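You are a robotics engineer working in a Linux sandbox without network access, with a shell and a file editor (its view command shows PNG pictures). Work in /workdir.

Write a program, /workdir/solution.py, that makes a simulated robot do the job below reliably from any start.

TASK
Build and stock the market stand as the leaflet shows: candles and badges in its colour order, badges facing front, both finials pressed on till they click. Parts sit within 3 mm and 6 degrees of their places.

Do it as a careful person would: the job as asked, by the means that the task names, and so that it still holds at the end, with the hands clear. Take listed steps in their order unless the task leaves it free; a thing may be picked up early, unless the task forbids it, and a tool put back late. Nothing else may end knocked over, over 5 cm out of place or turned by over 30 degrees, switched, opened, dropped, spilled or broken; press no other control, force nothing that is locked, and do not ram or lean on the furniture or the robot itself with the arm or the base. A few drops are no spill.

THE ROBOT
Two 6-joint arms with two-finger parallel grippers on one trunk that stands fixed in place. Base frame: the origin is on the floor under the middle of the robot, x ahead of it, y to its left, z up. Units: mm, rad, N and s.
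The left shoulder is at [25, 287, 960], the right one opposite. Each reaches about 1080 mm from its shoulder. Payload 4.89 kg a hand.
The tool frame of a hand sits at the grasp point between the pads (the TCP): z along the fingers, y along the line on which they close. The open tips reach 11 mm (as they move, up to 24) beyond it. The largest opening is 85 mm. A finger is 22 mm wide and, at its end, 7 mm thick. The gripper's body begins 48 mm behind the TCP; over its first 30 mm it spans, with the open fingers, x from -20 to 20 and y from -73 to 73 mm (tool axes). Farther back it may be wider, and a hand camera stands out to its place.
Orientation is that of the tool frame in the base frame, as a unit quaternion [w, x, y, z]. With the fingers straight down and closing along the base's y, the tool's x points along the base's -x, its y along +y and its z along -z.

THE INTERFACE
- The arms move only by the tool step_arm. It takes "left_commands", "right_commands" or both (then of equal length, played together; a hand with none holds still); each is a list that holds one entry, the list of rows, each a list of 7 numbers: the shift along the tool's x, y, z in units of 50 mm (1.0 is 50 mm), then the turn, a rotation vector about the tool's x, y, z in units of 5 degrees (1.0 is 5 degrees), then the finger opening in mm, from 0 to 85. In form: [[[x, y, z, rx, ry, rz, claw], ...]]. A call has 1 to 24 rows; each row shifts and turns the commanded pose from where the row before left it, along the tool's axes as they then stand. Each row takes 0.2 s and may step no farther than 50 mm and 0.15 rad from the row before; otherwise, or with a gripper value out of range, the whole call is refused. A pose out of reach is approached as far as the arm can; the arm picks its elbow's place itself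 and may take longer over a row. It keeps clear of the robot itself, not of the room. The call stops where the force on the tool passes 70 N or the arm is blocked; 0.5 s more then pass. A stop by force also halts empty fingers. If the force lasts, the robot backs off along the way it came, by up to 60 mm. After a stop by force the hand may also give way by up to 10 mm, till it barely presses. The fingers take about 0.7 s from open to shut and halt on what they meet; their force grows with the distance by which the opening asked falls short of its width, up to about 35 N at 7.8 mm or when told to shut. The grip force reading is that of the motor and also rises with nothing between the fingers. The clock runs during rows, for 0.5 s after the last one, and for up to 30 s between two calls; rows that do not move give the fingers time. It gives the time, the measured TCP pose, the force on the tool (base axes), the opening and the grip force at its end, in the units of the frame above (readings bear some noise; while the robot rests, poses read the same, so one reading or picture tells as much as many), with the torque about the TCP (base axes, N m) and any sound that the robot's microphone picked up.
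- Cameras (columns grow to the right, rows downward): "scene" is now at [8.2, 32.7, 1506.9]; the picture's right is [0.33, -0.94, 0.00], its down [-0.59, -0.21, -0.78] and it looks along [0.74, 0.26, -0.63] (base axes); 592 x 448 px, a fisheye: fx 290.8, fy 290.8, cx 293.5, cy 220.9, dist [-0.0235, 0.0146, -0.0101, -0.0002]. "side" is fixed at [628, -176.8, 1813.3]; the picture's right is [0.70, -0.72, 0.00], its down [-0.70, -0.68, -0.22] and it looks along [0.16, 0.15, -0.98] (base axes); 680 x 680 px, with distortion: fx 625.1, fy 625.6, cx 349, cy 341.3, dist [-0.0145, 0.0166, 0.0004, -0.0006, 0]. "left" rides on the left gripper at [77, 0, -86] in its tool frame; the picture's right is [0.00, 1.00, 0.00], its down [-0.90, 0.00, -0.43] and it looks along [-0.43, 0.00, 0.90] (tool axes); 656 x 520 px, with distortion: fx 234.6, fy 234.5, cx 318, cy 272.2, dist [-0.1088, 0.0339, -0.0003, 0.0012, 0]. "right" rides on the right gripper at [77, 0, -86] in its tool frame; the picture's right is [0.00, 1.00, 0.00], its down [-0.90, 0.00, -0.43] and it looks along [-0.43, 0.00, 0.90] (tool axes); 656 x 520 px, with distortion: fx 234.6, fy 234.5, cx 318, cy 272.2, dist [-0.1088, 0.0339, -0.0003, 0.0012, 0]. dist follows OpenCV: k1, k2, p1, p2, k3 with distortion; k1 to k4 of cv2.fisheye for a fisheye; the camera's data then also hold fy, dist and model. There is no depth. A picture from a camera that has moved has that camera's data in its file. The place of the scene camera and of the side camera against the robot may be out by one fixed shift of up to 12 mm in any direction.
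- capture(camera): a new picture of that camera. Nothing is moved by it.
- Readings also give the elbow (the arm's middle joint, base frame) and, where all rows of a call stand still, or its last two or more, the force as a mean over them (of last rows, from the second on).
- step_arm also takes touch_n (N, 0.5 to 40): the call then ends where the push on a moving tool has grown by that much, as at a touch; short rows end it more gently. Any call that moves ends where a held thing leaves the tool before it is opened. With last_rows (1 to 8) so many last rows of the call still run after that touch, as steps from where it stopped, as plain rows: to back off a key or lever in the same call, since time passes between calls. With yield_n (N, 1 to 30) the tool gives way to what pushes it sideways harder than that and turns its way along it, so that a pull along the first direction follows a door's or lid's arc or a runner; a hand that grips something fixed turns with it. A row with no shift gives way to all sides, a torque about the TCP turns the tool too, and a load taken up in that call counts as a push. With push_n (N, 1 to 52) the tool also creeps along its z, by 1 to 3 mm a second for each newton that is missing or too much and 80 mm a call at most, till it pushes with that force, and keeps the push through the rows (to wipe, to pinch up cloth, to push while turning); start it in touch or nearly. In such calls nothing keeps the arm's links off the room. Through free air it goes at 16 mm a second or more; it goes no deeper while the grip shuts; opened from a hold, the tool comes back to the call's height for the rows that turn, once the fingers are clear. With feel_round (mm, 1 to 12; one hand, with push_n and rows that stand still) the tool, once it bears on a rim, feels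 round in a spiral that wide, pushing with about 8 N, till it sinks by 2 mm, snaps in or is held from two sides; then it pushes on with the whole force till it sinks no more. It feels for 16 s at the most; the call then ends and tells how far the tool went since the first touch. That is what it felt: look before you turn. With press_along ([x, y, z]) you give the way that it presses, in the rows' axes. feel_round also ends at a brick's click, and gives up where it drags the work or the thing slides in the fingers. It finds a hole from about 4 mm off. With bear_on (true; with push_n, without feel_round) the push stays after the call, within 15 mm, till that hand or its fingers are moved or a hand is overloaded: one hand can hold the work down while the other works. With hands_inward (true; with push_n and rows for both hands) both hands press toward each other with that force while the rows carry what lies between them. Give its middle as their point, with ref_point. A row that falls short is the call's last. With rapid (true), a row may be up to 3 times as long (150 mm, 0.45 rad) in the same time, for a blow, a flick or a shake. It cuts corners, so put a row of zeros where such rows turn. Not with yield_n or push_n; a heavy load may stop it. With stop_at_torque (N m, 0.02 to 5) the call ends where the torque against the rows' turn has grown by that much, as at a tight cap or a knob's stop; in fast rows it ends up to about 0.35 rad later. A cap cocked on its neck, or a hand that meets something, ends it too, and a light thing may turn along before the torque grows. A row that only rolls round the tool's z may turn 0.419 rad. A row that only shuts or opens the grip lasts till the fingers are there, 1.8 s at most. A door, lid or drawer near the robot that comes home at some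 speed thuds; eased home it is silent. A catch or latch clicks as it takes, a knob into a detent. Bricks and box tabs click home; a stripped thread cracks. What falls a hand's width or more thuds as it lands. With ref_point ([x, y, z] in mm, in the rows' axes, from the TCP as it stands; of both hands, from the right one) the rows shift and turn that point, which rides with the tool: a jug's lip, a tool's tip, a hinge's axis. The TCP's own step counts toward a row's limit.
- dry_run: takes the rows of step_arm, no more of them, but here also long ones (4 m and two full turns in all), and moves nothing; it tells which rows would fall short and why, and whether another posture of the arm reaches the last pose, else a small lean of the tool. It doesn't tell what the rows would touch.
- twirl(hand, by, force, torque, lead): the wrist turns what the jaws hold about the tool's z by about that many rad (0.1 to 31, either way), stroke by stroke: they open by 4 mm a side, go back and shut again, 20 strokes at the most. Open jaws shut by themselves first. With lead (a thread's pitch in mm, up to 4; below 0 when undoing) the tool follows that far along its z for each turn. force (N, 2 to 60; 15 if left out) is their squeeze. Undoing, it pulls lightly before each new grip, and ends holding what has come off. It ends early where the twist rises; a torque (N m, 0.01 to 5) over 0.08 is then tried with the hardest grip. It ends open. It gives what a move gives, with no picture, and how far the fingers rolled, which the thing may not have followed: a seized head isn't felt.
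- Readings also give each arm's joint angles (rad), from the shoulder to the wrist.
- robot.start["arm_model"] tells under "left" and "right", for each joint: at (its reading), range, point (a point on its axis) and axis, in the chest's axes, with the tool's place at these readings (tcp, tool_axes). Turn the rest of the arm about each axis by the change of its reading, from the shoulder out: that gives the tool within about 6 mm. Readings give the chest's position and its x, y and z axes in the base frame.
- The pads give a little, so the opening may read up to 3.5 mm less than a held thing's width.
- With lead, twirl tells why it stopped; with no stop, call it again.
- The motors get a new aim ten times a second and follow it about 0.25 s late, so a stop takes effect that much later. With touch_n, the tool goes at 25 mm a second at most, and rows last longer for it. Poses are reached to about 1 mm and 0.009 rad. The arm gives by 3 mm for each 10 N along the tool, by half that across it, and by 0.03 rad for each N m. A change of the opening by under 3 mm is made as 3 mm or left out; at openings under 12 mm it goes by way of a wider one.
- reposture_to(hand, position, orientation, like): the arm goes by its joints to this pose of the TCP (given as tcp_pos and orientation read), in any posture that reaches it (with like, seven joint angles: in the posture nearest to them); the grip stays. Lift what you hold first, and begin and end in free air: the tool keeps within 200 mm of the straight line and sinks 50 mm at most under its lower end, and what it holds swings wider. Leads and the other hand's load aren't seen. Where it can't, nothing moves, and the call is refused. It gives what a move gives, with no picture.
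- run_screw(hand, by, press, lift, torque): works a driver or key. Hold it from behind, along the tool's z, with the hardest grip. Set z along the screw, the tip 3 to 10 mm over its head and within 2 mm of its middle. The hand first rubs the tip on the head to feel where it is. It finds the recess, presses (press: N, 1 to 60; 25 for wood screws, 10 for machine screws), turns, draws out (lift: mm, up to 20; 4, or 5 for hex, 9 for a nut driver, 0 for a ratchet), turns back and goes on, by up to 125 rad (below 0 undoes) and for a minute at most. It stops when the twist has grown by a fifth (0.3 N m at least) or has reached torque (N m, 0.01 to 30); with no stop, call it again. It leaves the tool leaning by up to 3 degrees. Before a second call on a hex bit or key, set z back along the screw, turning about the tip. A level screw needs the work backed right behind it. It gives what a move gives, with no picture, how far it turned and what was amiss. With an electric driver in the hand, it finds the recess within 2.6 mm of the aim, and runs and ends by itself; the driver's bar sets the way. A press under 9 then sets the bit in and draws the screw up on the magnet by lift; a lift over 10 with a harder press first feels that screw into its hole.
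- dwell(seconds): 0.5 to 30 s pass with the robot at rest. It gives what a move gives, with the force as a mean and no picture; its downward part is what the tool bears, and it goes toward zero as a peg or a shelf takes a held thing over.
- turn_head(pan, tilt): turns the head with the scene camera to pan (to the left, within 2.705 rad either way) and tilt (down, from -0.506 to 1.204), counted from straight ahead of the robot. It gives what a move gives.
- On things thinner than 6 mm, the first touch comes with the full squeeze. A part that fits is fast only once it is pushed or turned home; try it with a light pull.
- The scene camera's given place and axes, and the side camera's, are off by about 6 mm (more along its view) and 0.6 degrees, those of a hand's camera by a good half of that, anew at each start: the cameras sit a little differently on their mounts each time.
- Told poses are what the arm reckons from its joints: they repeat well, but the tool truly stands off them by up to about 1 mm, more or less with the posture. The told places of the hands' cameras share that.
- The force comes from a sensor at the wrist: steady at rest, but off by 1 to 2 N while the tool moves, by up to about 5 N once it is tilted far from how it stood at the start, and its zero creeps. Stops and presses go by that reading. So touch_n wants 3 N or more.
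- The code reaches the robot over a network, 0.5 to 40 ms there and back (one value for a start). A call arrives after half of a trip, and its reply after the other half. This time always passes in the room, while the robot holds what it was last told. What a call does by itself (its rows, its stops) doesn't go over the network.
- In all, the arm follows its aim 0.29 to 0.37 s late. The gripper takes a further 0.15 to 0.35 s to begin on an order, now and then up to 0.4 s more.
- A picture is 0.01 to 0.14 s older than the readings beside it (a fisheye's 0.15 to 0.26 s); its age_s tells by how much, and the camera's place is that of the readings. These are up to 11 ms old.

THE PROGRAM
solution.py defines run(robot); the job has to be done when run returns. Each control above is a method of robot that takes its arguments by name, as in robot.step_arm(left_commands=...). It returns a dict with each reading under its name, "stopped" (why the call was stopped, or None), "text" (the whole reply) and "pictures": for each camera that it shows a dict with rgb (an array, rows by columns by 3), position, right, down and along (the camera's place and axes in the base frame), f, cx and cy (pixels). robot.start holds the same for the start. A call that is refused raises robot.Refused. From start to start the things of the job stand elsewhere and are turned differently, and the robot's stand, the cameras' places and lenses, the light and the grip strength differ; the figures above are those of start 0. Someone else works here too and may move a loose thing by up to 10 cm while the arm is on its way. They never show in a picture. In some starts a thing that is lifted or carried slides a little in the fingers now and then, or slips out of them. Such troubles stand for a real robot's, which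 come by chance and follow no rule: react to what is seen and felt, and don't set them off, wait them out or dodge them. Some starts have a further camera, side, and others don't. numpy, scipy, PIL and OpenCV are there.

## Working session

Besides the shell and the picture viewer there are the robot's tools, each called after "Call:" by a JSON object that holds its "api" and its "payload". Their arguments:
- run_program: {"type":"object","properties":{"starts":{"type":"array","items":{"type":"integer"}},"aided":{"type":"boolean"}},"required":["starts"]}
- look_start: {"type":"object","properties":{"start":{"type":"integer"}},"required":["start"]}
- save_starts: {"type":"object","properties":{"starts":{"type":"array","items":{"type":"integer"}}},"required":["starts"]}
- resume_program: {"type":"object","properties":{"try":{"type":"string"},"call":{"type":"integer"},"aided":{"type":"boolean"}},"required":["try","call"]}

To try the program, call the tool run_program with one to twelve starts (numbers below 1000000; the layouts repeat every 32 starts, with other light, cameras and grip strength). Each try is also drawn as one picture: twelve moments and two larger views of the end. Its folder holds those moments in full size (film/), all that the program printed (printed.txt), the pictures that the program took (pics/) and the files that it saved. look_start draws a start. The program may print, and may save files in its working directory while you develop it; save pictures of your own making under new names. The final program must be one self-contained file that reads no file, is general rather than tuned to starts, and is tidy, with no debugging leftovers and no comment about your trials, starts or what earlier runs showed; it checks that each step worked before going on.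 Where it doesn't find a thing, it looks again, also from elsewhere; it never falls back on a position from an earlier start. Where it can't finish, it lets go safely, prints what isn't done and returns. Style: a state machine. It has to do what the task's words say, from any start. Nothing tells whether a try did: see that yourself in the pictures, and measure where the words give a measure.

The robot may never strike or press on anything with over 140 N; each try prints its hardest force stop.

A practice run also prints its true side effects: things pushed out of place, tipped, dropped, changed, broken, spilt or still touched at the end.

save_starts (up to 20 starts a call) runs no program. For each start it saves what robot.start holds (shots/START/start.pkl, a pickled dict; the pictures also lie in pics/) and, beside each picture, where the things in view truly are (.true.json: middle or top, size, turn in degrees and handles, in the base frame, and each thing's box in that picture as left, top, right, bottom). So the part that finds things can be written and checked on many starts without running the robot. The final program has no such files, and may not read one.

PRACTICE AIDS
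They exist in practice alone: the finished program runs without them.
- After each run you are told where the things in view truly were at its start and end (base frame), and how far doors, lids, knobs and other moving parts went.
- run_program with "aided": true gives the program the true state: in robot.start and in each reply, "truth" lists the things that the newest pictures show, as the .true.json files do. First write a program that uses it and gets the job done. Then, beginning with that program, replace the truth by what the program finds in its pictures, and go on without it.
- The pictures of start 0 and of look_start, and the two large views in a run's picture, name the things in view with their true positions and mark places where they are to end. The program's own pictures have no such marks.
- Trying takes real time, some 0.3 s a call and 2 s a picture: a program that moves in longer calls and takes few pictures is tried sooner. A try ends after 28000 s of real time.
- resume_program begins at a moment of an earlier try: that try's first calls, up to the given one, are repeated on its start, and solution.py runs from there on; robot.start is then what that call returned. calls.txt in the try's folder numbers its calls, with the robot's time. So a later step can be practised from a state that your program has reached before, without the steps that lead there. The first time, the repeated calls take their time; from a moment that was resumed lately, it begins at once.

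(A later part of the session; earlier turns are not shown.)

```bash
cd /workdir; ls -la . dev runs; cat dev/a_geom.py dev/b_shapes.py
```

```text
.:
total 44
drwxr-xr-x  8 agent agent 4096 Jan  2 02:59 .
drwxr-xr-x 22 root  root  4096 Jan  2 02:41 ..
drwxr-xr-x  2 agent agent 4096 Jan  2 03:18 dev
drwxr-xr-x  2 agent agent 4096 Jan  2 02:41 pics
drwxr-xr-x  6 agent agent 4096 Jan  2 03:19 runs
-rw-r--r--  1 agent agent  844 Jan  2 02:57 sheet.py
drwxr-xr-x 34 agent agent 4096 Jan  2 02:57 shots
-rw-r--r--  1 agent agent 3884 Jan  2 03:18 solution.py
drwxr-xr-x  3 agent agent 4096 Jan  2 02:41 start0
-rw-r--r--  1 agent agent  604 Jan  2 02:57 tab.py
drwxr-xr-x  2 agent agent 4096 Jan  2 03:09 v

dev:
total 68
drwxr-xr-x 2 agent agent  4096 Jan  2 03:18 .
drwxr-xr-x 8 agent agent  4096 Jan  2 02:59 ..
-rw-r--r-- 1 agent agent  1795 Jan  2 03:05 a_geom.py
-rw-r--r-- 1 agent agent  5348 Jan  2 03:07 b_shapes.py
-rw-r--r-- 1 agent agent 11687 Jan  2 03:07 c_fit.py
-rw-r--r-- 1 agent agent  2279 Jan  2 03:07 m2.py
-rw-r--r-- 1 agent agent  4955 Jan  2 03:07 meas.py
-rw-r--r-- 1 agent agent   429 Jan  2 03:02 mont.py
-rw-r--r-- 1 agent agent  1780 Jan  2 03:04 rect.py
-rw-r--r-- 1 agent agent  1459 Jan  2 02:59 x1.py
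-rw-r--r-- 1 agent agent  2095 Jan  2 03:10 x2.py
-rw-r--r-- 1 agent agent  1724 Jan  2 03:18 x3.py
-rw-r--r-- 1 agent agent  2160 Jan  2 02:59 xlib.py

runs:
total 24
drwxr-xr-x 6 agent agent 4096 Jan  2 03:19 .
drwxr-xr-x 8 agent agent 4096 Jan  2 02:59 ..
drwxr-xr-x 3 agent agent 4096 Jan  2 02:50 002_start1
drwxr-xr-x 4 agent agent 4096 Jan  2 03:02 004_start0
drwxr-xr-x 4 agent agent 4096 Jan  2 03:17 005_start0
drwxr-xr-x 4 agent agent 4096 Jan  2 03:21 006_start0
import itertools

import cv2
import numpy as np
from scipy.ndimage import gaussian_filter1d
from scipy.spatial.transform import Rotation

# ---------------------------------------------------------------------------
# Geometry helpers (mm; poses are 4 x 4 matrices)
# ---------------------------------------------------------------------------

EX, EY, EZ = np.eye(3)


def unit(v):
    v = np.asarray(v, float)
    return v / np.maximum(np.linalg.norm(v, axis=-1, keepdims=True), 1e-9)


def pose(position=(0, 0, 0), axes=None):
    T = np.eye(4)
    T[:3, 3] = position
    if axes is not None:
        T[:3, :3] = axes
    return T


def shift(x=0.0, y=0.0, z=0.0):
    return pose((x, y, z))


def spin(vector):
    """Rotation matrix of a rotation vector in rad."""
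    return cv2.Rodrigues(np.asarray(vector, float))[0]


def turn(axis, degrees):
    return pose(axes=spin(np.asarray(axis, float) * np.radians(degrees)))


def rotvec(R):
    return Rotation.from_matrix(R[:3, :3]).as_rotvec()


def inverse(T):
    return pose(-T[:3, :3].T @ T[:3, 3], T[:3, :3].T)


def carry(T, points):
    return np.asarray(points, float) @ T[:3, :3].T + T[:3, 3]


def nudged(T, twist):
    """T shifted and turned by a small twist given in its own axes."""
    return T @ pose(twist[:3], spin(twist[3:]))


def twist_between(A, B):
    D = inverse(A) @ B
    return np.r_[D[:3, 3], rotvec(D)]


def distance(A, B):
    return float(np.linalg.norm(A[:3, 3] - B[:3, 3]))


def angle(A, B):
    return float(np.degrees(np.linalg.norm(rotvec(A[:3, :3].T @ B[:3, :3]))))


def yaw_of(T):
    return float(np.degrees(np.arctan2(T[1, 0], T[0, 0])))


def lean_of(T):
    return float(np.degrees(np.arccos(np.clip(T[2, 2], -1, 1))))


def at_height(T, z):
    return pose((T[0, 3], T[1, 3], z), T[:3, :3])


# ---------------------------------------------------------------------------
# Shapes of the kit and of the gripper
# ---------------------------------------------------------------------------

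OUTLINE, RIM, PAINT = 0, 1, 2


class Shape:
    """Edges for the camera to match, and boxes that hide or block things."""

    def __init__(self):
        self.rows = []          # point, tangent, two faces' normals, ways and widths, kind
        self.boxes = []         # middle and half size
        self.rounds = []        # radius, bottom and top of turned sections

    def box(self, low, high):
        low, high = np.array(low, float), np.array(high, float)
        self.boxes.append(np.r_[(low + high) / 2, np.abs(high - low) / 2])
        return self

    def edge(self, a, b, face_a, face_b, kind=OUTLINE, step=4.0):
        """A straight edge; a face is its normal, its way from the edge and its width."""
        a, b = np.array(a, float), np.array(b, float)
        length = np.linalg.norm(b - a)
        margin = min(1.5, length * 0.3) / length
        for s in np.linspace(margin, 1 - margin, max(2, int(length / step))):
            self.sample(a + s * (b - a), unit(b - a), face_a, face_b, kind)

    def sample(self, point, tangent, face_a, face_b, kind):
        self.rows.append(np.r_[point, tangent, face_a[0], face_a[1], face_a[2],
                               face_b[0], face_b[1], face_b[2], kind])

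    def prism(self, outline, low, high, axes=np.eye(3), kind=OUTLINE, step=4.0):
        """An anticlockwise outline drawn out along the third of the axes; a hole runs clockwise."""
        u, v, w = np.asarray(axes, float)
        corners = [x * u + y * v for x, y in outline]
        for before, a, b in zip(np.roll(corners, 1, 0), corners, np.roll(corners, -1, 0)):
            along, earlier = unit(b - a), unit(a - before)
            out, length = np.cross(along, w), np.linalg.norm(b - a)
            for level, up in ((high, w), (low, -w)):
                self.edge(a + level * w, b + level * w, (up, -out, 10), (out, -up, high - low), kind, step)
            if kind == OUTLINE and np.cross(earlier, along) @ w > 0:
                self.edge(a + low * w, a + high * w, (out, along, length),
                          (np.cross(earlier, w), -earlier, np.linalg.norm(a - before)), kind, step)
        return self

    def block(self, low, high, step=4.0):
        (x0, y0, z0), (x1, y1, z1) = low, high
        return self.prism([(x0, y0), (x1, y0), (x1, y1), (x0, y1)], z0, z1, step=step).box(low, high)

    def slot(self, x, y, length, width, low, high):
        a, b = length / 2, width / 2
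        return self.prism([(x - a, y - b), (x - a, y + b), (x + a, y + b), (x + a, y - b)],
                          low, high, kind=RIM, step=3.0)

    def bore(self, x, y, radius, low, high):
        for a in np.linspace(0, 2 * np.pi, int(8 + 1.5 * radius), endpoint=False):
            out = np.array([np.cos(a), np.sin(a), 0])
            for level, up in ((high, EZ), (low, -EZ)):
                self.sample(radius * out + (x, y, level), np.cross(EZ, out),
                            (up, out, 5), (-out, -up, high - low), RIM)
        return self

    def turned(self, radius, low, high, ends=(-1, 1)):
        self.rounds.append((radius, low, high))
        for a in np.linspace(0, 2 * np.pi, int(10 + 2 * radius), endpoint=False):
            out = np.array([np.cos(a), np.sin(a), 0])
            for end in ends:
                self.sample(radius * out + (0, 0, high if end > 0 else low), np.cross(EZ, out),
                            (end * EZ, -out, 2 * radius), (out, -end * EZ, high - low), OUTLINE)
        return self.box((-radius * 0.85, -radius * 0.85, low), (radius * 0.85, radius * 0.85, high))

    def done(self):
        self.rows = np.array(self.rows)
        self.boxes = np.array(self.boxes)
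        return self

    def edges_from(self, eye):
        """The edge samples, with the flanks of turned sections as seen from eye."""
        flanks = Shape()
        reach, towards = np.hypot(*eye[:2]), np.arctan2(eye[1], eye[0])
        for radius, low, high in self.rounds:
            if reach > 1.3 * radius:
                for sign in (-1, 1):
                    a = towards + sign * np.arccos(radius / reach)
                    out = np.array([np.cos(a), np.sin(a), 0])
                    front = np.array([np.cos(towards), np.sin(towards), 0])
                    flanks.edge(radius * out + low * EZ, radius * out + high * EZ,
                                (front, -out, 2 * radius), (-front, -out, 2 * radius), step=2.5)
        return np.vstack([self.rows, *flanks.rows])


def gripper_boxes(opening):
    """Middle and half size, in the tool's axes, of boxes that enclose the gripper."""
    inner, tip = opening / 2, finger_reach(opening)
    shape = Shape()
    for side in (-1, 1):
        shape.box((-11, side * inner, tip - 38), (11, side * (inner + 7.5), tip))
        shape.box((-13.5, side * inner, tip - 42), (13.5, side * (inner + 14), tip - 5))
        shape.box((-20, side * inner * 0.6, -52), (20, side * (inner + 28), tip - 37))
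    shape.box((-20, -73, -80), (20, 73, -48))
    return np.array(shape.boxes)


def finger_reach(opening):
    """How far the finger tips stand beyond the TCP."""
    return float(np.sqrt(57.5 ** 2 - (opening / 2 - 5.7) ** 2) - 33.0)
```

```bash
cd /workdir; cat dev/c_fit.py; cat dev/meas.py
```

```text
# ---------------------------------------------------------------------------
# Pictures, and fitting shapes to their edges
# ---------------------------------------------------------------------------

class View:
    """A hand camera's picture with the told pose it was taken from."""

    def __init__(self, hand, picture, opening):
        self.hand, self.opening = hand, opening
        self.rgb = np.asarray(picture["rgb"], np.float32)
        axes = np.array([picture["right"], picture["down"], picture["along"]], float).T
        u, _, vt = np.linalg.svd(axes)
        self.told = pose(picture["position"], u @ vt)
        self.focal = np.array([picture["f"], picture.get("fy", picture["f"])], float)
        self.centre = np.array([picture["cx"], picture["cy"]], float)
        self.dist = np.r_[picture.get("dist", []), np.zeros(5)][:5]
        self.wobble = np.zeros(6)

    @property
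    def eye(self):
        return nudged(nudged(self.told, self.hand.lens[:6]), self.wobble)

    @property
    def tool(self):
        return self.eye @ self.hand.gripper_in_camera

    def lens(self, local):
        """Pixels of points given in the camera's axes."""
        k1, k2, p1, p2, k3 = self.dist
        depth = np.maximum(local[..., 2], 1.0)
        x, y = np.clip(local[..., 0] / depth, -3, 3), np.clip(local[..., 1] / depth, -3, 3)
        r2 = x * x + y * y
        radial = 1 + r2 * (k1 + r2 * (k2 + r2 * k3))
        bent = np.stack([x * radial + 2 * p1 * x * y + p2 * (r2 + 2 * x * x),
                         y * radial + p1 * (r2 + 2 * y * y) + 2 * p2 * x * y], -1)
        zoom, du, dv = self.hand.lens[6:]
        return bent * self.focal * (1 + zoom) + self.centre + (du, dv)

    def pixels(self, points):
        return self.lens(carry(inverse(self.eye), points))

    def inside(self, uv, margin=6):
        height, width = self.rgb.shape[:2]
        return ((uv[..., 0] > margin) & (uv[..., 0] < width - 1 - margin)
                & (uv[..., 1] > margin) & (uv[..., 1] < height - 1 - margin))

    def colours(self, uv):
        flat = uv.reshape(-1, 2).astype(np.float32)
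        padded = np.zeros((-(-max(len(flat), 1) // 512) * 512, 2), np.float32)
        padded[:len(flat)] = flat
        out = cv2.remap(self.rgb, padded.reshape(-1, 512, 2), None, cv2.INTER_LINEAR,
                        borderMode=cv2.BORDER_REPLICATE)
        return out.reshape(-1, 3)[:len(flat)].reshape(*uv.shape[:-1], 3)


def hidden(eye, points, solids, grow=0.0, slack=1.2):
    """Which points are hidden from eye by the solids, each a pose with its boxes."""
    blocked = np.zeros(len(points), bool)
    for T, boxes in solids:
        back = inverse(T)
        start = carry(back, eye)
        ray = carry(back, points) - start
        length = np.linalg.norm(ray, axis=1)
        ray = np.where(np.abs(ray) < 1e-6, 1e-6, ray)[:, None]
        half = np.maximum(boxes[:, 3:] + grow, 0.05)
        a, b = (boxes[:, :3] - half - start) / ray, (boxes[:, :3] + half - start) / ray
        enter, leave = np.minimum(a, b).max(2), np.maximum(a, b).min(2)
        blocked |= ((enter < leave) & (leave > 0) & (enter < (1 - slack / length)[:, None])).any(1)
    return blocked


def hue_sat_val(rgb):
    hsv = cv2.cvtColor(np.asarray(rgb, np.float32).reshape(-1, 1, 3), cv2.COLOR_RGB2HSV)
    return [c.reshape(rgb.shape[:-1]) for c in hsv[:, 0].T]


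# Colour: hue range in degrees, saturation range, brightness range.
COLOURS = {
    "wood": ((20, 70), (0.08, 0.62), (70, 256)),
    "cream": ((-180, 180), (0.0, 0.45), (110, 256)),
    "brown": ((5, 34), (0.25, 0.9), (18, 190)),
    "amber": ((16, 40), (0.45, 1.0), (70, 256)),
    "teal": ((162, 198), (0.33, 1.0), (35, 256)),
    "pink": ((-70, -10), (0.06, 0.7), (70, 256)),
    "red": ((-14, 11), (0.45, 1.0), (45, 256)),
    "orange": ((14, 40), (0.55, 1.0), (60, 256)),
    "yellow": ((40, 64), (0.5, 1.0), (70, 256)),
    "green": ((95, 156), (0.3, 1.0), (25, 256)),
    "blue": ((204, 240), (0.4, 1.0), (30, 256)),
    "purple": ((250, 296), (0.3, 1.0), (30, 256)),
}


def is_colour(rgb, name):
    hue, sat, val = hue_sat_val(rgb)
    (h0, h1), (s0, s1), (v0, v1) = COLOURS[name]
    return ((hue - h0) % 360 <= h1 - h0) & (sat >= s0) & (sat <= s1) & (val >= v0) & (val <= v1)


def visible_edges(view, thing, others):
    """A thing's edge samples that the view shows: local points, pixels, outward normals, rows."""
    T, eye = thing.pose_in(view), view.eye[:3, 3]
    local_eye = carry(inverse(T), eye)
    rows = thing.shape.edges_from(local_eye)
    sight = unit(local_eye - rows[:, :3])
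    shows_a, shows_b = (sight * rows[:, 6:9]).sum(1) > 0.03, (sight * rows[:, 13:16]).sum(1) > 0.03
    keep = np.where(rows[:, 20] == OUTLINE, shows_a | shows_b, shows_a)
    rows, shows_a, shows_b = rows[keep], shows_a[keep], shows_b[keep]
    world = carry(T, rows[:, :3])
    uv = view.pixels(world)
    along = view.pixels(carry(T, rows[:, :3] + rows[:, 3:6])) - uv
    normal = unit(along[:, ::-1] * (1, -1))
    width_a, width_b = [((view.pixels(carry(T, rows[:, :3] + rows[:, i:i + 3] * rows[:, i + 3:i + 4])) - uv)
                         * normal).sum(1) for i in (9, 16)]
    normal *= -np.sign(np.where(shows_a, width_a, width_b))[:, None]
    narrow = (shows_a & (np.abs(width_a) < 2.2)) | (shows_b & (np.abs(width_b) < 2.2) & (rows[:, 20] == OUTLINE))
    crease = shows_a & shows_b & (rows[:, 20] == OUTLINE)
    keep = view.inside(uv) & (np.linalg.norm(along, axis=1) > 0.25) & ~(narrow & crease)
    keep &= ~hidden(eye, world, [(T, thing.shape.boxes)], grow=-0.4)
    keep &= ~hidden(eye, world, [(o.pose_in(view), o.shape.boxes) for o in others if o is not thing], 0.3, 3.0)
    keep &= ~hidden(eye, world, [(view.tool, gripper_boxes(view.opening))], 1.0, 2.0)
    trust = np.where(narrow, 0.4, 1.0) * np.where(crease, 0.6, 1.0)
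    return rows[keep, :3], uv[keep], normal[keep], rows[keep, 20], crease[keep], trust[keep]


def match_edges(view, thing, others, reach):
    """For each visible edge sample, the picture's edges within reach pixels that could be it."""
    points, uv, normal, kind, crease, trust = visible_edges(view, thing, others)
    if len(points) == 0:
        return None
    across = np.arange(-reach - 3, reach + 3.1, 0.5)
    tangent = normal[:, ::-1] * (1, -1)
    grid = (uv[:, None, None] + across[None, :, None, None] * normal[:, None, None]
            + np.array([-1.5, -0.5, 0.5, 1.5])[None, None, :, None] * tangent[:, None, None])
    profile = view.colours(grid).mean(2)
    slope = 2 * gaussian_filter1d(profile, 1.3, axis=1, order=1, mode="nearest")
    strength = np.linalg.norm(slope, axis=2)
    own = is_colour(profile, thing.colour)
    if (kind == PAINT).any():
        own = np.where((kind == PAINT)[:, None], is_colour(profile, "red"), own)
    here, before, after = strength[:, 6:-6], strength[:, 5:-7], strength[:, 7:-5]
    good = (here > before) & (here >= after) & (here > 4.0) & (own[:, 3:-9] | own[:, 1:-11])
    good &= (kind != RIM)[:, None] | (slope[:, 6:-6].sum(2) < 0)
    score = np.where(good, here, 0.0)
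    score = np.where(score > 0.3 * score.max(1, keepdims=True), score, 0.0)
    offset = across[6:-6] + 0.25 * (before - after) / np.minimum(before + after - 2 * here, -1e-6)
    best = np.argsort(-score, 1)[:, :3]
    score = np.take_along_axis(score, best, 1)
    offset = np.where(score > 0, np.take_along_axis(offset, best, 1), 1e3)
    return dict(view=view, thing=thing, points=points, normal=normal, crease=crease, kind=kind,
                found=(uv * normal).sum(1)[:, None] + offset,
                trust=trust[:, None] * np.minimum(score / 15.0, 1.0))


def edge_errors(match):
    """Distance in pixels from each sample to its nearest candidate, its weight, and camera-frame points."""
    view = match["view"]
    to_camera = inverse(view.eye) @ match["thing"].pose_in(view)
    local = carry(to_camera, match["points"])
    errors = match["found"] - (view.lens(local) * match["normal"]).sum(1)[:, None]
    nearest = np.abs(errors).argmin(1)[:, None]
    return (np.take_along_axis(errors, nearest, 1)[:, 0], np.take_along_axis(match["trust"], nearest, 1)[:, 0],
            local, to_camera)


def fit(views, free, others, reaches=(6, 3, 2), wobble=(0.15, 0.03), calibrate=False, anchors=()):
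    """Move things until their edges lie on those of the pictures.

    free maps each thing to the spread (mm, degrees; its own axes) that its pose may have.
    wobble is the same for each view. With calibrate the cameras' mounts move too.
    Anchors are matched but stay. Returns each thing's share of edges found.
    """
    def spread(values):
        values = np.repeat(values, 3) if len(values) == 2 else np.array(values)
        return np.r_[values[:3], np.radians(values[3:])]

    hands = list({id(v.hand): v.hand for v in views}.values()) if calibrate else []
    column, spreads = {}, []
    for owner, values in ([(t, spread(s)) for t, s in free.items()] + [(v, spread(wobble)) for v in views]
                          + [(h, LENS_SPREAD) for h in hands]):
        column[id(owner)] = slice(len(spreads), len(spreads) + len(values))
        spreads += list(values)
    stiffness = 1 / np.maximum(spreads, 1e-6) ** 2
    start = {thing: thing.pose.copy() for thing in free}

    for reach in reaches:
        matches = [match_edges(v, t, others, reach) for v in views for t in [*free, *anchors]]
        matches = [m for m in matches if m is not None]
        for cutoff in np.geomspace(reach + 1.0, max(1.2, reach / 3), 5):
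            drift = np.concatenate([twist_between(start[t], t.pose) for t in free] + [v.wobble for v in views]
                                   + [h.lens for h in hands])
            H, g = np.diag(stiffness), -stiffness * drift
            for match in matches:
                view, thing = match["view"], match["thing"]
                error, weight, local, to_camera = edge_errors(match)
                weight = weight * np.maximum(1 - (error / cutoff) ** 2, 0) ** 2 / EDGE_NOISE ** 2
                uv = view.lens(local)
                slope = np.stack([((view.lens(local + 0.05 * e) - uv) * match["normal"]).sum(1) / 0.05
                                  for e in np.eye(3)], 1)
                own = slope @ to_camera[:3, :3]
                by_camera = -np.c_[slope, np.cross(local, slope)]
                J = np.zeros((len(error), len(spreads)))
                if thing in free:
                    J[:, column[id(thing)]] = np.c_[own, np.cross(match["points"], own)]
                if thing.holder is not view.hand:
                    J[:, column[id(view)]] = by_camera
                    if calibrate:
                        J[:, column[id(view.hand)]] = np.c_[
                            by_camera, ((uv - view.centre) * match["normal"]).sum(1), match["normal"]]
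                H += J.T @ (J * weight[:, None])
                g += J.T @ (weight * np.clip(error, -50, 50))
            step = np.linalg.solve(H, g)
            for thing in free:
                thing.pose = nudged(thing.pose, step[column[id(thing)]])
            for view in views:
                view.wobble = view.wobble + step[column[id(view)]]
            for hand in hands:
                hand.lens = hand.lens + step[column[id(hand)]]

    shares = {}
    for thing in [*free, *anchors]:
        errors = [edge_errors(m)[0][~m["crease"]] for m in matches if m["thing"] is thing]
        errors = np.concatenate(errors) if errors else np.zeros(0)
        shares[thing] = float((np.abs(errors) < 1.0).sum() / max(len(errors), 12))
    return shares


EDGE_NOISE = 0.8        # pixels; generous, as neighbouring samples err together
LENS_SPREAD = np.r_[[4.0] * 3, [0.008] * 3, 0.01, 2.0, 2.0]


import pickle,sys
for f in ('a_geom','b_shapes','c_fit'): exec(open(f'/workdir/dev/{f}.py').read())
np.set_printoptions(suppress=True,precision=2,linewidth=200)
th=np.arcsin(0.43)
MOUNT=pose((76.5,0,-86),np.array([[0,1,0],[-np.cos(th),0,-np.sin(th)],[-np.sin(th),0,np.cos(th)]]).T)
class H:
    def __init__(s): s.lens=np.zeros(9); s.gripper_in_camera=inverse(MOUNT)
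class Th:
    holder=None
    def __init__(s,name,colour,mk,par,T): s.name=name;s.colour=colour;s.mk=mk;s.par=dict(par);s.pose=T;s.build()
    def build(s): s.shape=s.mk(**s.par).done()
    def pose_in(s,v): return s.pose
def base(W,sx,sl,sw,rl,r0,r1,H=20):
    s=Shape().block((-150,-W,0),(150,W,H))
    for x in (-sx,sx): s.slot(x,0,sw,sl,5,H)
    s.edge((-rl,-r0,H+.3),(rl,-r0,H+.3),(EZ,-EY,7),(EZ,EY,10),PAINT)
    for x in (-1,1): s.edge((x*rl,-r0,H+.3),(x*rl,-r1,H+.3),(EZ,-x*EX,7),(EZ,x*EX,10),PAINT,2)
    return s
def shelf(mx,ml,mw):
    s=Shape().block((-140,-27,0),(140,27,12))
    for x in (-mx,mx): s.slot(x,0,mw,ml,0,12)
    return s
def teal(mx,ml,mw,px,pr,pitch,bl,bw,by):
    s=shelf(mx,ml,mw)
    for x in (-px,px): s.bore(x,0,pr,0,12)
    for i in (-1.5,-.5,.5,1.5): s.slot(i*pitch,by,bl,bw,0,12)
    return s
def pink(mx,ml,mw,pitch,r):
    s=shelf(mx,ml,mw)
    for i in (-1.5,-.5,.5,1.5): s.bore(i*pitch,0,r,0,12)
    return s
def sign(px,r):
    s=Shape().block((-112,-8,0),(112,8,36))
    for x in (-px,px): s.bore(x,0,r,0,36)
    return s
def side(h1,h2,t1,t2,tw,ty,ys,yw):
    o=[(-yw,15),(yw,15),(yw,h2),(ty+tw,h2),(ty+tw,t2),(ty-tw,t2),(ty-tw,h2),(ys,h2),(ys,h1),(-ty+tw,h1),(-ty+tw,t1),(-ty-tw,t1),(-ty-tw,h1),(-yw,h1)]
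    s=Shape().prism(o,-4.5,4.5,(EY,EZ,EX),step=3)
    return s.box((-4.5,-60,15),(4.5,60,h1)).box((-4.5,0,15),(4.5,60,h2)).box((-4.5,ty-tw,15),(4.5,ty+tw,t2)).box((-4.5,-ty-tw,15),(4.5,-ty+tw,t1))
def badge(t,h,w): return Shape().block((-w,-t,0),(w,t,h),3)
def candle(r,h): return Shape().turned(r,0,h,(-1,))
def post(r,h,r2,h2,r3,h3): return Shape().turned(r,12,h).turned(r2,h,h2,(1,)).turned(r3,h2,h3,(1,))
def finial(r,h): return Shape().turned(r,0,h,(-1,))
def tray(x0,x1,y0,y1,h): return Shape().block((x0,y0,0),(x1,y1,h),6)
def P(x,y,z,yaw): return shift(x,y,z)@turn(EZ,yaw)
def draw(v,things,k=2,allt=None):
    im=cv2.resize(v.rgb[:,:,::-1].astype(np.uint8),None,fx=k,fy=k,interpolation=cv2.INTER_CUBIC)
    for t in things:
        m=match_edges(v,t,allt or things,2)
        if m is None: continue
        e,w,loc,_=edge_errors(m)
        for p,ee in zip(v.lens(loc),e):
            c=(0,255,0) if abs(ee)<.5 else (0,200,255) if abs(ee)<1 else (0,0,255)
            cv2.circle(im,tuple(np.round(((p+.5)*k-.5)*8).astype(int)),7,c,-1,cv2.LINE_AA,3)
    return im
def tune(t,views,things,names=None):
    """one Gauss-Newton step on shape parameters"""
    for nm in names or t.par:
        num=den=0
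        for v in views:
            m=match_edges(v,t,things,2)
            if m is None: continue
            e,w,loc,tc=edge_errors(m)
            eye=carry(inverse(t.pose),v.eye[:3,3]); r0=t.shape.edges_from(eye)[:,:3]
            p=dict(t.par); p[nm]+=0.002; r1=t.mk(**p).done().edges_from(eye)[:,:3]
            if len(r1)!=len(r0):
                p[nm]-=0.004; r1=t.mk(**p).done().edges_from(eye)[:,:3]
                if len(r1)!=len(r0): continue
                r1=2*r0-r1
            idx=np.abs(m['points'][:,None]-r0[None]).sum(2).argmin(1)
            d=((v.lens(carry(tc,r1[idx]))-v.lens(loc))*m['normal']).sum(1)/0.002
            w=w*np.maximum(1-(e/2)**2,0)**2
            num+=(w*d*np.clip(e,-5,5)).sum(); den+=(w*d*d).sum()
        t.par[nm]+=num/(den+1); t.build()
if __name__=='__main__':
    sh=pickle.load(open('runs/004_start0/shots.pkl','rb'))
    hs={'left':H(),'right':H()}
    V=[View(hs[s['cam']],s,s['state'][s['cam']+'_opening']) for s in sh]
    B=Th('base','wood',base,dict(W=70.,sx=125.,sl=101.,sw=10.,rl=110.,r0=63.,r1=70.),P(777-1,-14,740,99))
    Te=Th('teal','teal',teal,dict(mx=125.,ml=27.,mw=10.,px=100.,pr=4.3,pitch=44.,bl=37.,bw=2.6,by=0.),P(847,276,756,-1))
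    Pi=Th('pink','pink',pink,dict(mx=125.,ml=27.,mw=10.,pitch=54.,r=11.5),P(848,366,756,-1))
    S=Th('sign','cream',sign,dict(px=100.,r=4.8),P(846,201,756,-1))
    things=[B,Te,Pi,S]
    lock=(3,3,.01,.01,.01,2)
    for LS in (np.r_[[4.]*3,[.008]*3,1e-5,1e-3,1e-3],np.r_[[4.]*3,[.008]*3,.03,4,4]):
      LENS_SPREAD=LS
      for hn,vs in (('right',[V[i] for i in (0,2,3,12,13,14,15,16,17,18,19)]),('left',V[24:])):
        for it in range(2):
            r=fit(vs,{t:lock for t in things},things,(10,6,3,2),wobble=(.3,.05),calibrate=True)
        print(hn,hs[hn].lens[:3],np.degrees(hs[hn].lens[3:6]),hs[hn].lens[6]*100,hs[hn].lens[7:],[round(x,2) for x in r.values()])
        for t in things: print('  ',t.name,t.pose[:3,3],round(yaw_of(t.pose),2))
        print(np.array([np.r_[v.wobble[:3],np.degrees(v.wobble[3:])] for v in vs]).std(0))
    cv2.imwrite('v/a.png',np.hstack([draw(V[14],things,1.5),draw(V[25],things,1.5)]))
```

```bash
cd /workdir; cat dev/m2.py dev/xlib.py dev/x3.py dev/rect.py dev/mont.py tab.py
```

```text
exec(open('dev/meas.py').read().split("if __name__")[0])
sh=pickle.load(open('runs/004_start0/shots.pkl','rb'))
hs={'left':H(),'right':H()}
hs['right'].lens[:6]=[-1,-4,-9,-.004,.007,-.004]; hs['left'].lens[:6]=[0,2.4,-5.3,.005,-.002,.002]
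V=[View(hs[s['cam']],s,s['state'][s['cam']+'_opening']) for s in sh]
B=Th('base','wood',base,dict(W=70.,sx=125.,sl=101.,sw=10.,rl=110.,r0=62.,r1=69.),P(775,-14,740,99))
Te=Th('teal','teal',teal,dict(mx=125.,ml=27.,mw=10.,px=100.,pr=4.3,pitch=44.,bl=37.,bw=2.6,by=0.),P(847,276,756,-1))
Pi=Th('pink','pink',pink,dict(mx=125.,ml=27.,mw=10.,pitch=54.,r=11.5),P(848,366,756,-1))
S=Th('sign','cream',sign,dict(px=100.,r=4.8),P(846,201,756,-1))
Tr=Th('tray','wood',tray,dict(x0=-115.,x1=115.,y0=-140.,y1=140.,h=16.),P(875,-305,740,-90))
sides=[Th('side','brown',side,dict(h1=52.,h2=87.,t1=66.,t2=100.,tw=13.,ty=30.,ys=0.,yw=60.),P(950,y,744,-90)) for y in(-340,-395)]
bad=[Th('badge',c,badge,dict(t=1.,h=56.,w=18.),P(757,y,744,-90)) for c,y in zip(('purple','blue','green','orange'),(-218,-276,-334,-392))]
can=[Th('candle',c,candle,dict(r=11.,h=72.),P(825,y,744,-90)) for c,y in zip(('purple','red','yellow','green'),(-218,-276,-334,-392))]
pos=[Th('post','amber',post,dict(r=7.,h=82.,r2=4.5,h2=119.,r3=3.,h3=127.),P(995,y,745,-90)) for y in(-215,-275)]
fin=[Th('finial','red',finial,dict(r=9.,h=10.),P(918,y,756,-90)) for y in(-215,-275)]
things=[B,Te,Pi,S,Tr]+sides+bad+can+pos+fin
lock=(3,3,.01,.01,.01,2)
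LENS_SPREAD=np.r_[[4.]*3,[.008]*3,1e-5,1e-3,1e-3]
use=[V[i] for i in (0,2,3,4,5,6,7,8,9,10,11,13,14,15,16,17,18,21,24,25,26,27,29,30,32,33)]
def rep():
    for hn in hs: print(hn,hs[hn].lens[:3],np.degrees(hs[hn].lens[3:6]))
    for t in things: print('  ',t.name,t.pose[:3,3],round(yaw_of(t.pose),2),round(lean_of(t.pose),2),round(r.get(t,0),2),{k:round(float(v),2) for k,v in t.par.items()})
for it in range(4):
    fr={t:lock for t in things}
    for t in bad: fr[t]=(3,3,.01,2,.1,2)
    for t in fin: fr[t]=(8,8,2,.01,.01,.01)
    r=fit(use,fr,things,(8,4,2) if it==0 else (3,2),wobble=(.3,.05),calibrate=True)
    for t in things: tune(t,use,things)
rep()
pickle.dump(({k:h.lens for k,h in hs.items()},[v.wobble for v in V]),open('v/cal0.pkl','wb'))
cv2.imwrite('v/a.png',np.hstack([draw(V[4],things,1.5),draw(V[15],things,1.5)]))
import numpy as np, cv2, pickle, time
from scipy.spatial.transform import Rotation as Rot

def qmat(q): return Rot.from_quat([q[1],q[2],q[3],q[0]]).as_matrix()
def Rz(a): return Rot.from_euler('z',a,degrees=True).as_matrix()
def Ry(a): return Rot.from_euler('y',a,degrees=True).as_matrix()
def Rx(a): return Rot.from_euler('x',a,degrees=True).as_matrix()
DOWN=np.diag([-1.,1,-1])
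def tool(yaw=0,tilt=0): return Rz(yaw)@Ry(-tilt)@DOWN   # tilt>0: fingers point forward

class X:
    def __init__(s,robot):
        s.r=robot; s.last=robot.start; s.claw={'left':85,'right':85}; s.shots=[]
    def pose(s,h): return np.array(s.last[h+'_tcp_pos'],float), qmat(s.last[h+'_orientation'])
    def rows(s,h,p1,R1,step=45,astep=0.14):
        p0,R0=s.pose(h); p1=np.array(p1,float)
        rv=Rot.from_matrix(R0.T@R1).as_rotvec()
        n=int(max(1,np.ceil(np.linalg.norm(p1-p0)/step),np.ceil(np.linalg.norm(rv)/astep)))
        out=[];R=R0
        for i in range(n):
            out.append([*map(float,R.T@(p1-p0)/n/50),*map(float,np.degrees(rv/n)/5),float(s.claw[h])])
            R=R@Rot.from_rotvec(rv/n).as_matrix()
        return out
    def move(s,h,p1,R1,step=45,**kw):
        rows=s.rows(h,p1,R1,step)
        for i in range(0,len(rows),24):
            t=time.time()
            s.last=s.r.step_arm(**{h+'_commands':[rows[i:i+24]]},**kw)
            p,R=s.pose(h)
            print(h,'->',np.round(p1,1),'got',p,'ang',round(np.degrees(Rot.from_matrix(R.T@R1).magnitude()),2),'F',s.last[h+'_force'],s.last['stopped'],'t',s.last['t'],list(s.last.get('pictures',{})))
            if s.last['stopped']: break
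        return s.last
    def grip(s,h,w):
        s.claw[h]=w
        s.last=s.r.step_arm(**{h+'_commands':[[[0,0,0,0,0,0,w]]]})
        print('grip',w,s.last[h+'_opening'],s.last[h+'_grip_force'])
        return s.last
    def snap(s,c,tag=''):
        r=s.r.capture(camera=c)
        d=dict(r['pictures'][c]); d['tag']=tag; d['cam']=c; d['truth']=r.get('truth')
        d['state']={k:v for k,v in s.last.items() if k not in('pictures',)}
        s.shots.append(d)
        return r
    def save(s):
        pickle.dump(s.shots,open('shots.pkl','wb'))
def run(robot):
    x=X(robot); np.set_printoptions(suppress=True,precision=2)
    rng=np.random.default_rng(0); log=[]
    x.move('right',[800,-150,950],tool(20,15))
    cp,cR=x.pose('right')
    def raw(tag,rows,**kw):
        nonlocal cp,cR
        out=[]
        for r in rows:
            r=np.array(r,float); out.append([*(cR.T@r[:3]/50),*(cR.T@r[3:]/5),85.])
            cp=cp+r[:3]; cR=Rot.from_rotvec(np.radians(r[3:])).as_matrix()@cR
        x.last=robot.step_arm(right_commands=[[list(map(float,o)) for o in out]],**kw)
        p,R=x.pose('right'); e=p-cp; a=np.degrees(Rot.from_matrix(R@cR.T).as_rotvec())
        log.append((tag,np.sum(rows,0),e,a,x.last['right_joint angles'],x.last['t']))
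        print(tag,np.sum(rows,0),e,a,x.last['t'],x.last['stopped'])
    for size in (1,2,4,10):
        for i in range(4):
            d=rng.normal(size=3); d*=size/np.linalg.norm(d)
            raw(f'r{size}',[[*d,0,0,0]]); raw(f'r{size}',[[*-d,0,0,0]])
    for st in (0.5,1,2.5):
        for i in range(6): raw(f'z{st}',[[0,0,-st,0,0,0]])
        raw('up',[[0,0,6*st,0,0,0]])
    for i in range(6): raw('touch',[[0,0,-1,0,0,0]]*4,touch_n=8)
    raw('up',[[0,0,24,0,0,0]])
    for d in [.3]*4+[-.3]*4: raw('ty',[[0,d,0,0,0,0]],touch_n=8)
    for d in [.3]*4+[-.3]*4: raw('yield',[[0,d,0,0,0,0]],yield_n=30)
    for i in range(4): raw('yieldz',[[0,0,-1,0,0,0]]*3,yield_n=30)
    for d in [.3]*4+[-.3]*4: raw('back',[[0,d,3,0,0,0],[0,0,-3,0,0,0]])
    for d in [.1]*4+[-.1]*4: raw('rot',[[0,0,0,0,2,d],[0,0,0,0,-2,0]])
    raw('up',[[0,0,40,0,0,0]]*4)
    for d in [.3]*2: raw('push',[[0,d,0,0,0,0]],push_n=3,press_along=list(map(float,cR.T@[0,0,-1])))
    print(x.last['text'])
    pickle.dump(log,open('log.pkl','wb'))
import pickle,cv2,numpy as np
def proj(s,P):
    R=np.array([s['right'],s['down'],s['along']]); c=(P-s['position'])@R.T
    x,y=c[...,0]/c[...,2],c[...,1]/c[...,2]; k1,k2,p1,p2,k3=s['dist']; r2=x*x+y*y
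    d=1+k1*r2+k2*r2*r2
    return np.stack([s['f']*(x*d+2*p1*x*y+p2*(r2+2*x*x))+s['cx'], s['fy']*(y*d+p1*(r2+2*y*y)+2*p2*x*y)+s['cy']],-1)
def rect(s,o,u,v,ur,vr,k=5,grid=10,pr=proj):
    a=np.arange(ur[0],ur[1],1/k); b=np.arange(vr[1],vr[0],-1/k)
    P=np.array(o,float)+a[None,:,None]*np.array(u,float)+b[:,None,None]*np.array(v,float)
    m=pr(s,P).astype(np.float32)
    im=cv2.remap(np.ascontiguousarray(s['rgb'][:,:,::-1]),m[...,0],m[...,1],cv2.INTER_CUBIC)
    if grid:
        ov=im.copy()
        for g in range(-500,500,grid):
            x=int(round((g-ur[0])*k)); y=int(round((vr[1]-g)*k))
            cv2.line(ov,(x,0),(x,im.shape[0]),(255,0,0),1); cv2.line(ov,(0,y),(im.shape[1],y),(255,0,0),1)
        im=cv2.addWeighted(im,.75,ov,.25,0)
        for g in range(-500,500,2*grid):
            x=int(round((g-ur[0])*k)); y=int(round((vr[1]-g)*k))
            cv2.putText(im,str(g),(x,12),0,.4,(0,0,0),1); cv2.putText(im,str(g),(0,y),0,.4,(0,0,0),1)
    return im
def ax(y): 
    y=np.radians(y); return (np.cos(y),np.sin(y),0),(-np.sin(y),np.cos(y),0)
if __name__=='__main__':
    sh=pickle.load(open('runs/004_start0/shots.pkl','rb'))
    a=rect(sh[14],(777,-14,760),*ax(99),(-160,160),(-80,80),4)
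    b=rect(sh[25],(847,276,768),*ax(-1),(-160,160),(-90,130),4)
    cv2.imwrite('v/a.png',np.vstack([a,b]))
    c=rect(sh[9],(950,-399.5,744),(1,0,0),(0,0,1),(-80,80),(-10,135),5)
    d=rect(sh[5],(757,-305,744),(0,1,0),(0,0,1),(-60,60),(-10,135),5)
    e=rect(sh[13],(995,-245,744),(0,1,0),(0,0,1),(-50,50),(-10,135),5)
    cv2.imwrite('v/b.png',np.hstack([c,d,e]))
import sys,pickle,cv2,numpy as np
sh=pickle.load(open(sys.argv[1],'rb')); idx=[int(a) for a in sys.argv[3:]]
ims=[]
for i in idx:
    im=sh[i]['rgb'][:,:,::-1].copy(); cv2.putText(im,f"{i} {sh[i].get('tag','')}",(5,25),0,0.8,(0,255,0),2); ims.append(cv2.resize(im,(656,520)))
c=3 if len(ims)>4 else 2
while len(ims)%c: ims.append(ims[0]*0)
cv2.imwrite(sys.argv[2],np.vstack([np.hstack(ims[i:i+c]) for i in range(0,len(ims),c)]))
import json,glob,pickle,os
for s in range(32):
    th={}
    if not os.path.exists(f'shots/{s}'): continue
    for f in glob.glob(f'shots/{s}/pics/*.true.json'):
        for t in json.load(open(f))['things']:
            th[(t['name'],tuple(t['centre']))]=t
    d=pickle.load(open(f'shots/{s}/start.pkl','rb'))
    print('==',s,list(d['pictures']), d['left_tcp_pos'], d['right_tcp_pos'], d['chest position'])
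    for k,t in sorted(th.items()):
        if t['name'] in ('badge card','stall candle') and s>1: continue
        print('   ',t['name'],t['centre'],t['size'],t['yaw'],t['tilt'],t['foot_top_z'])
```

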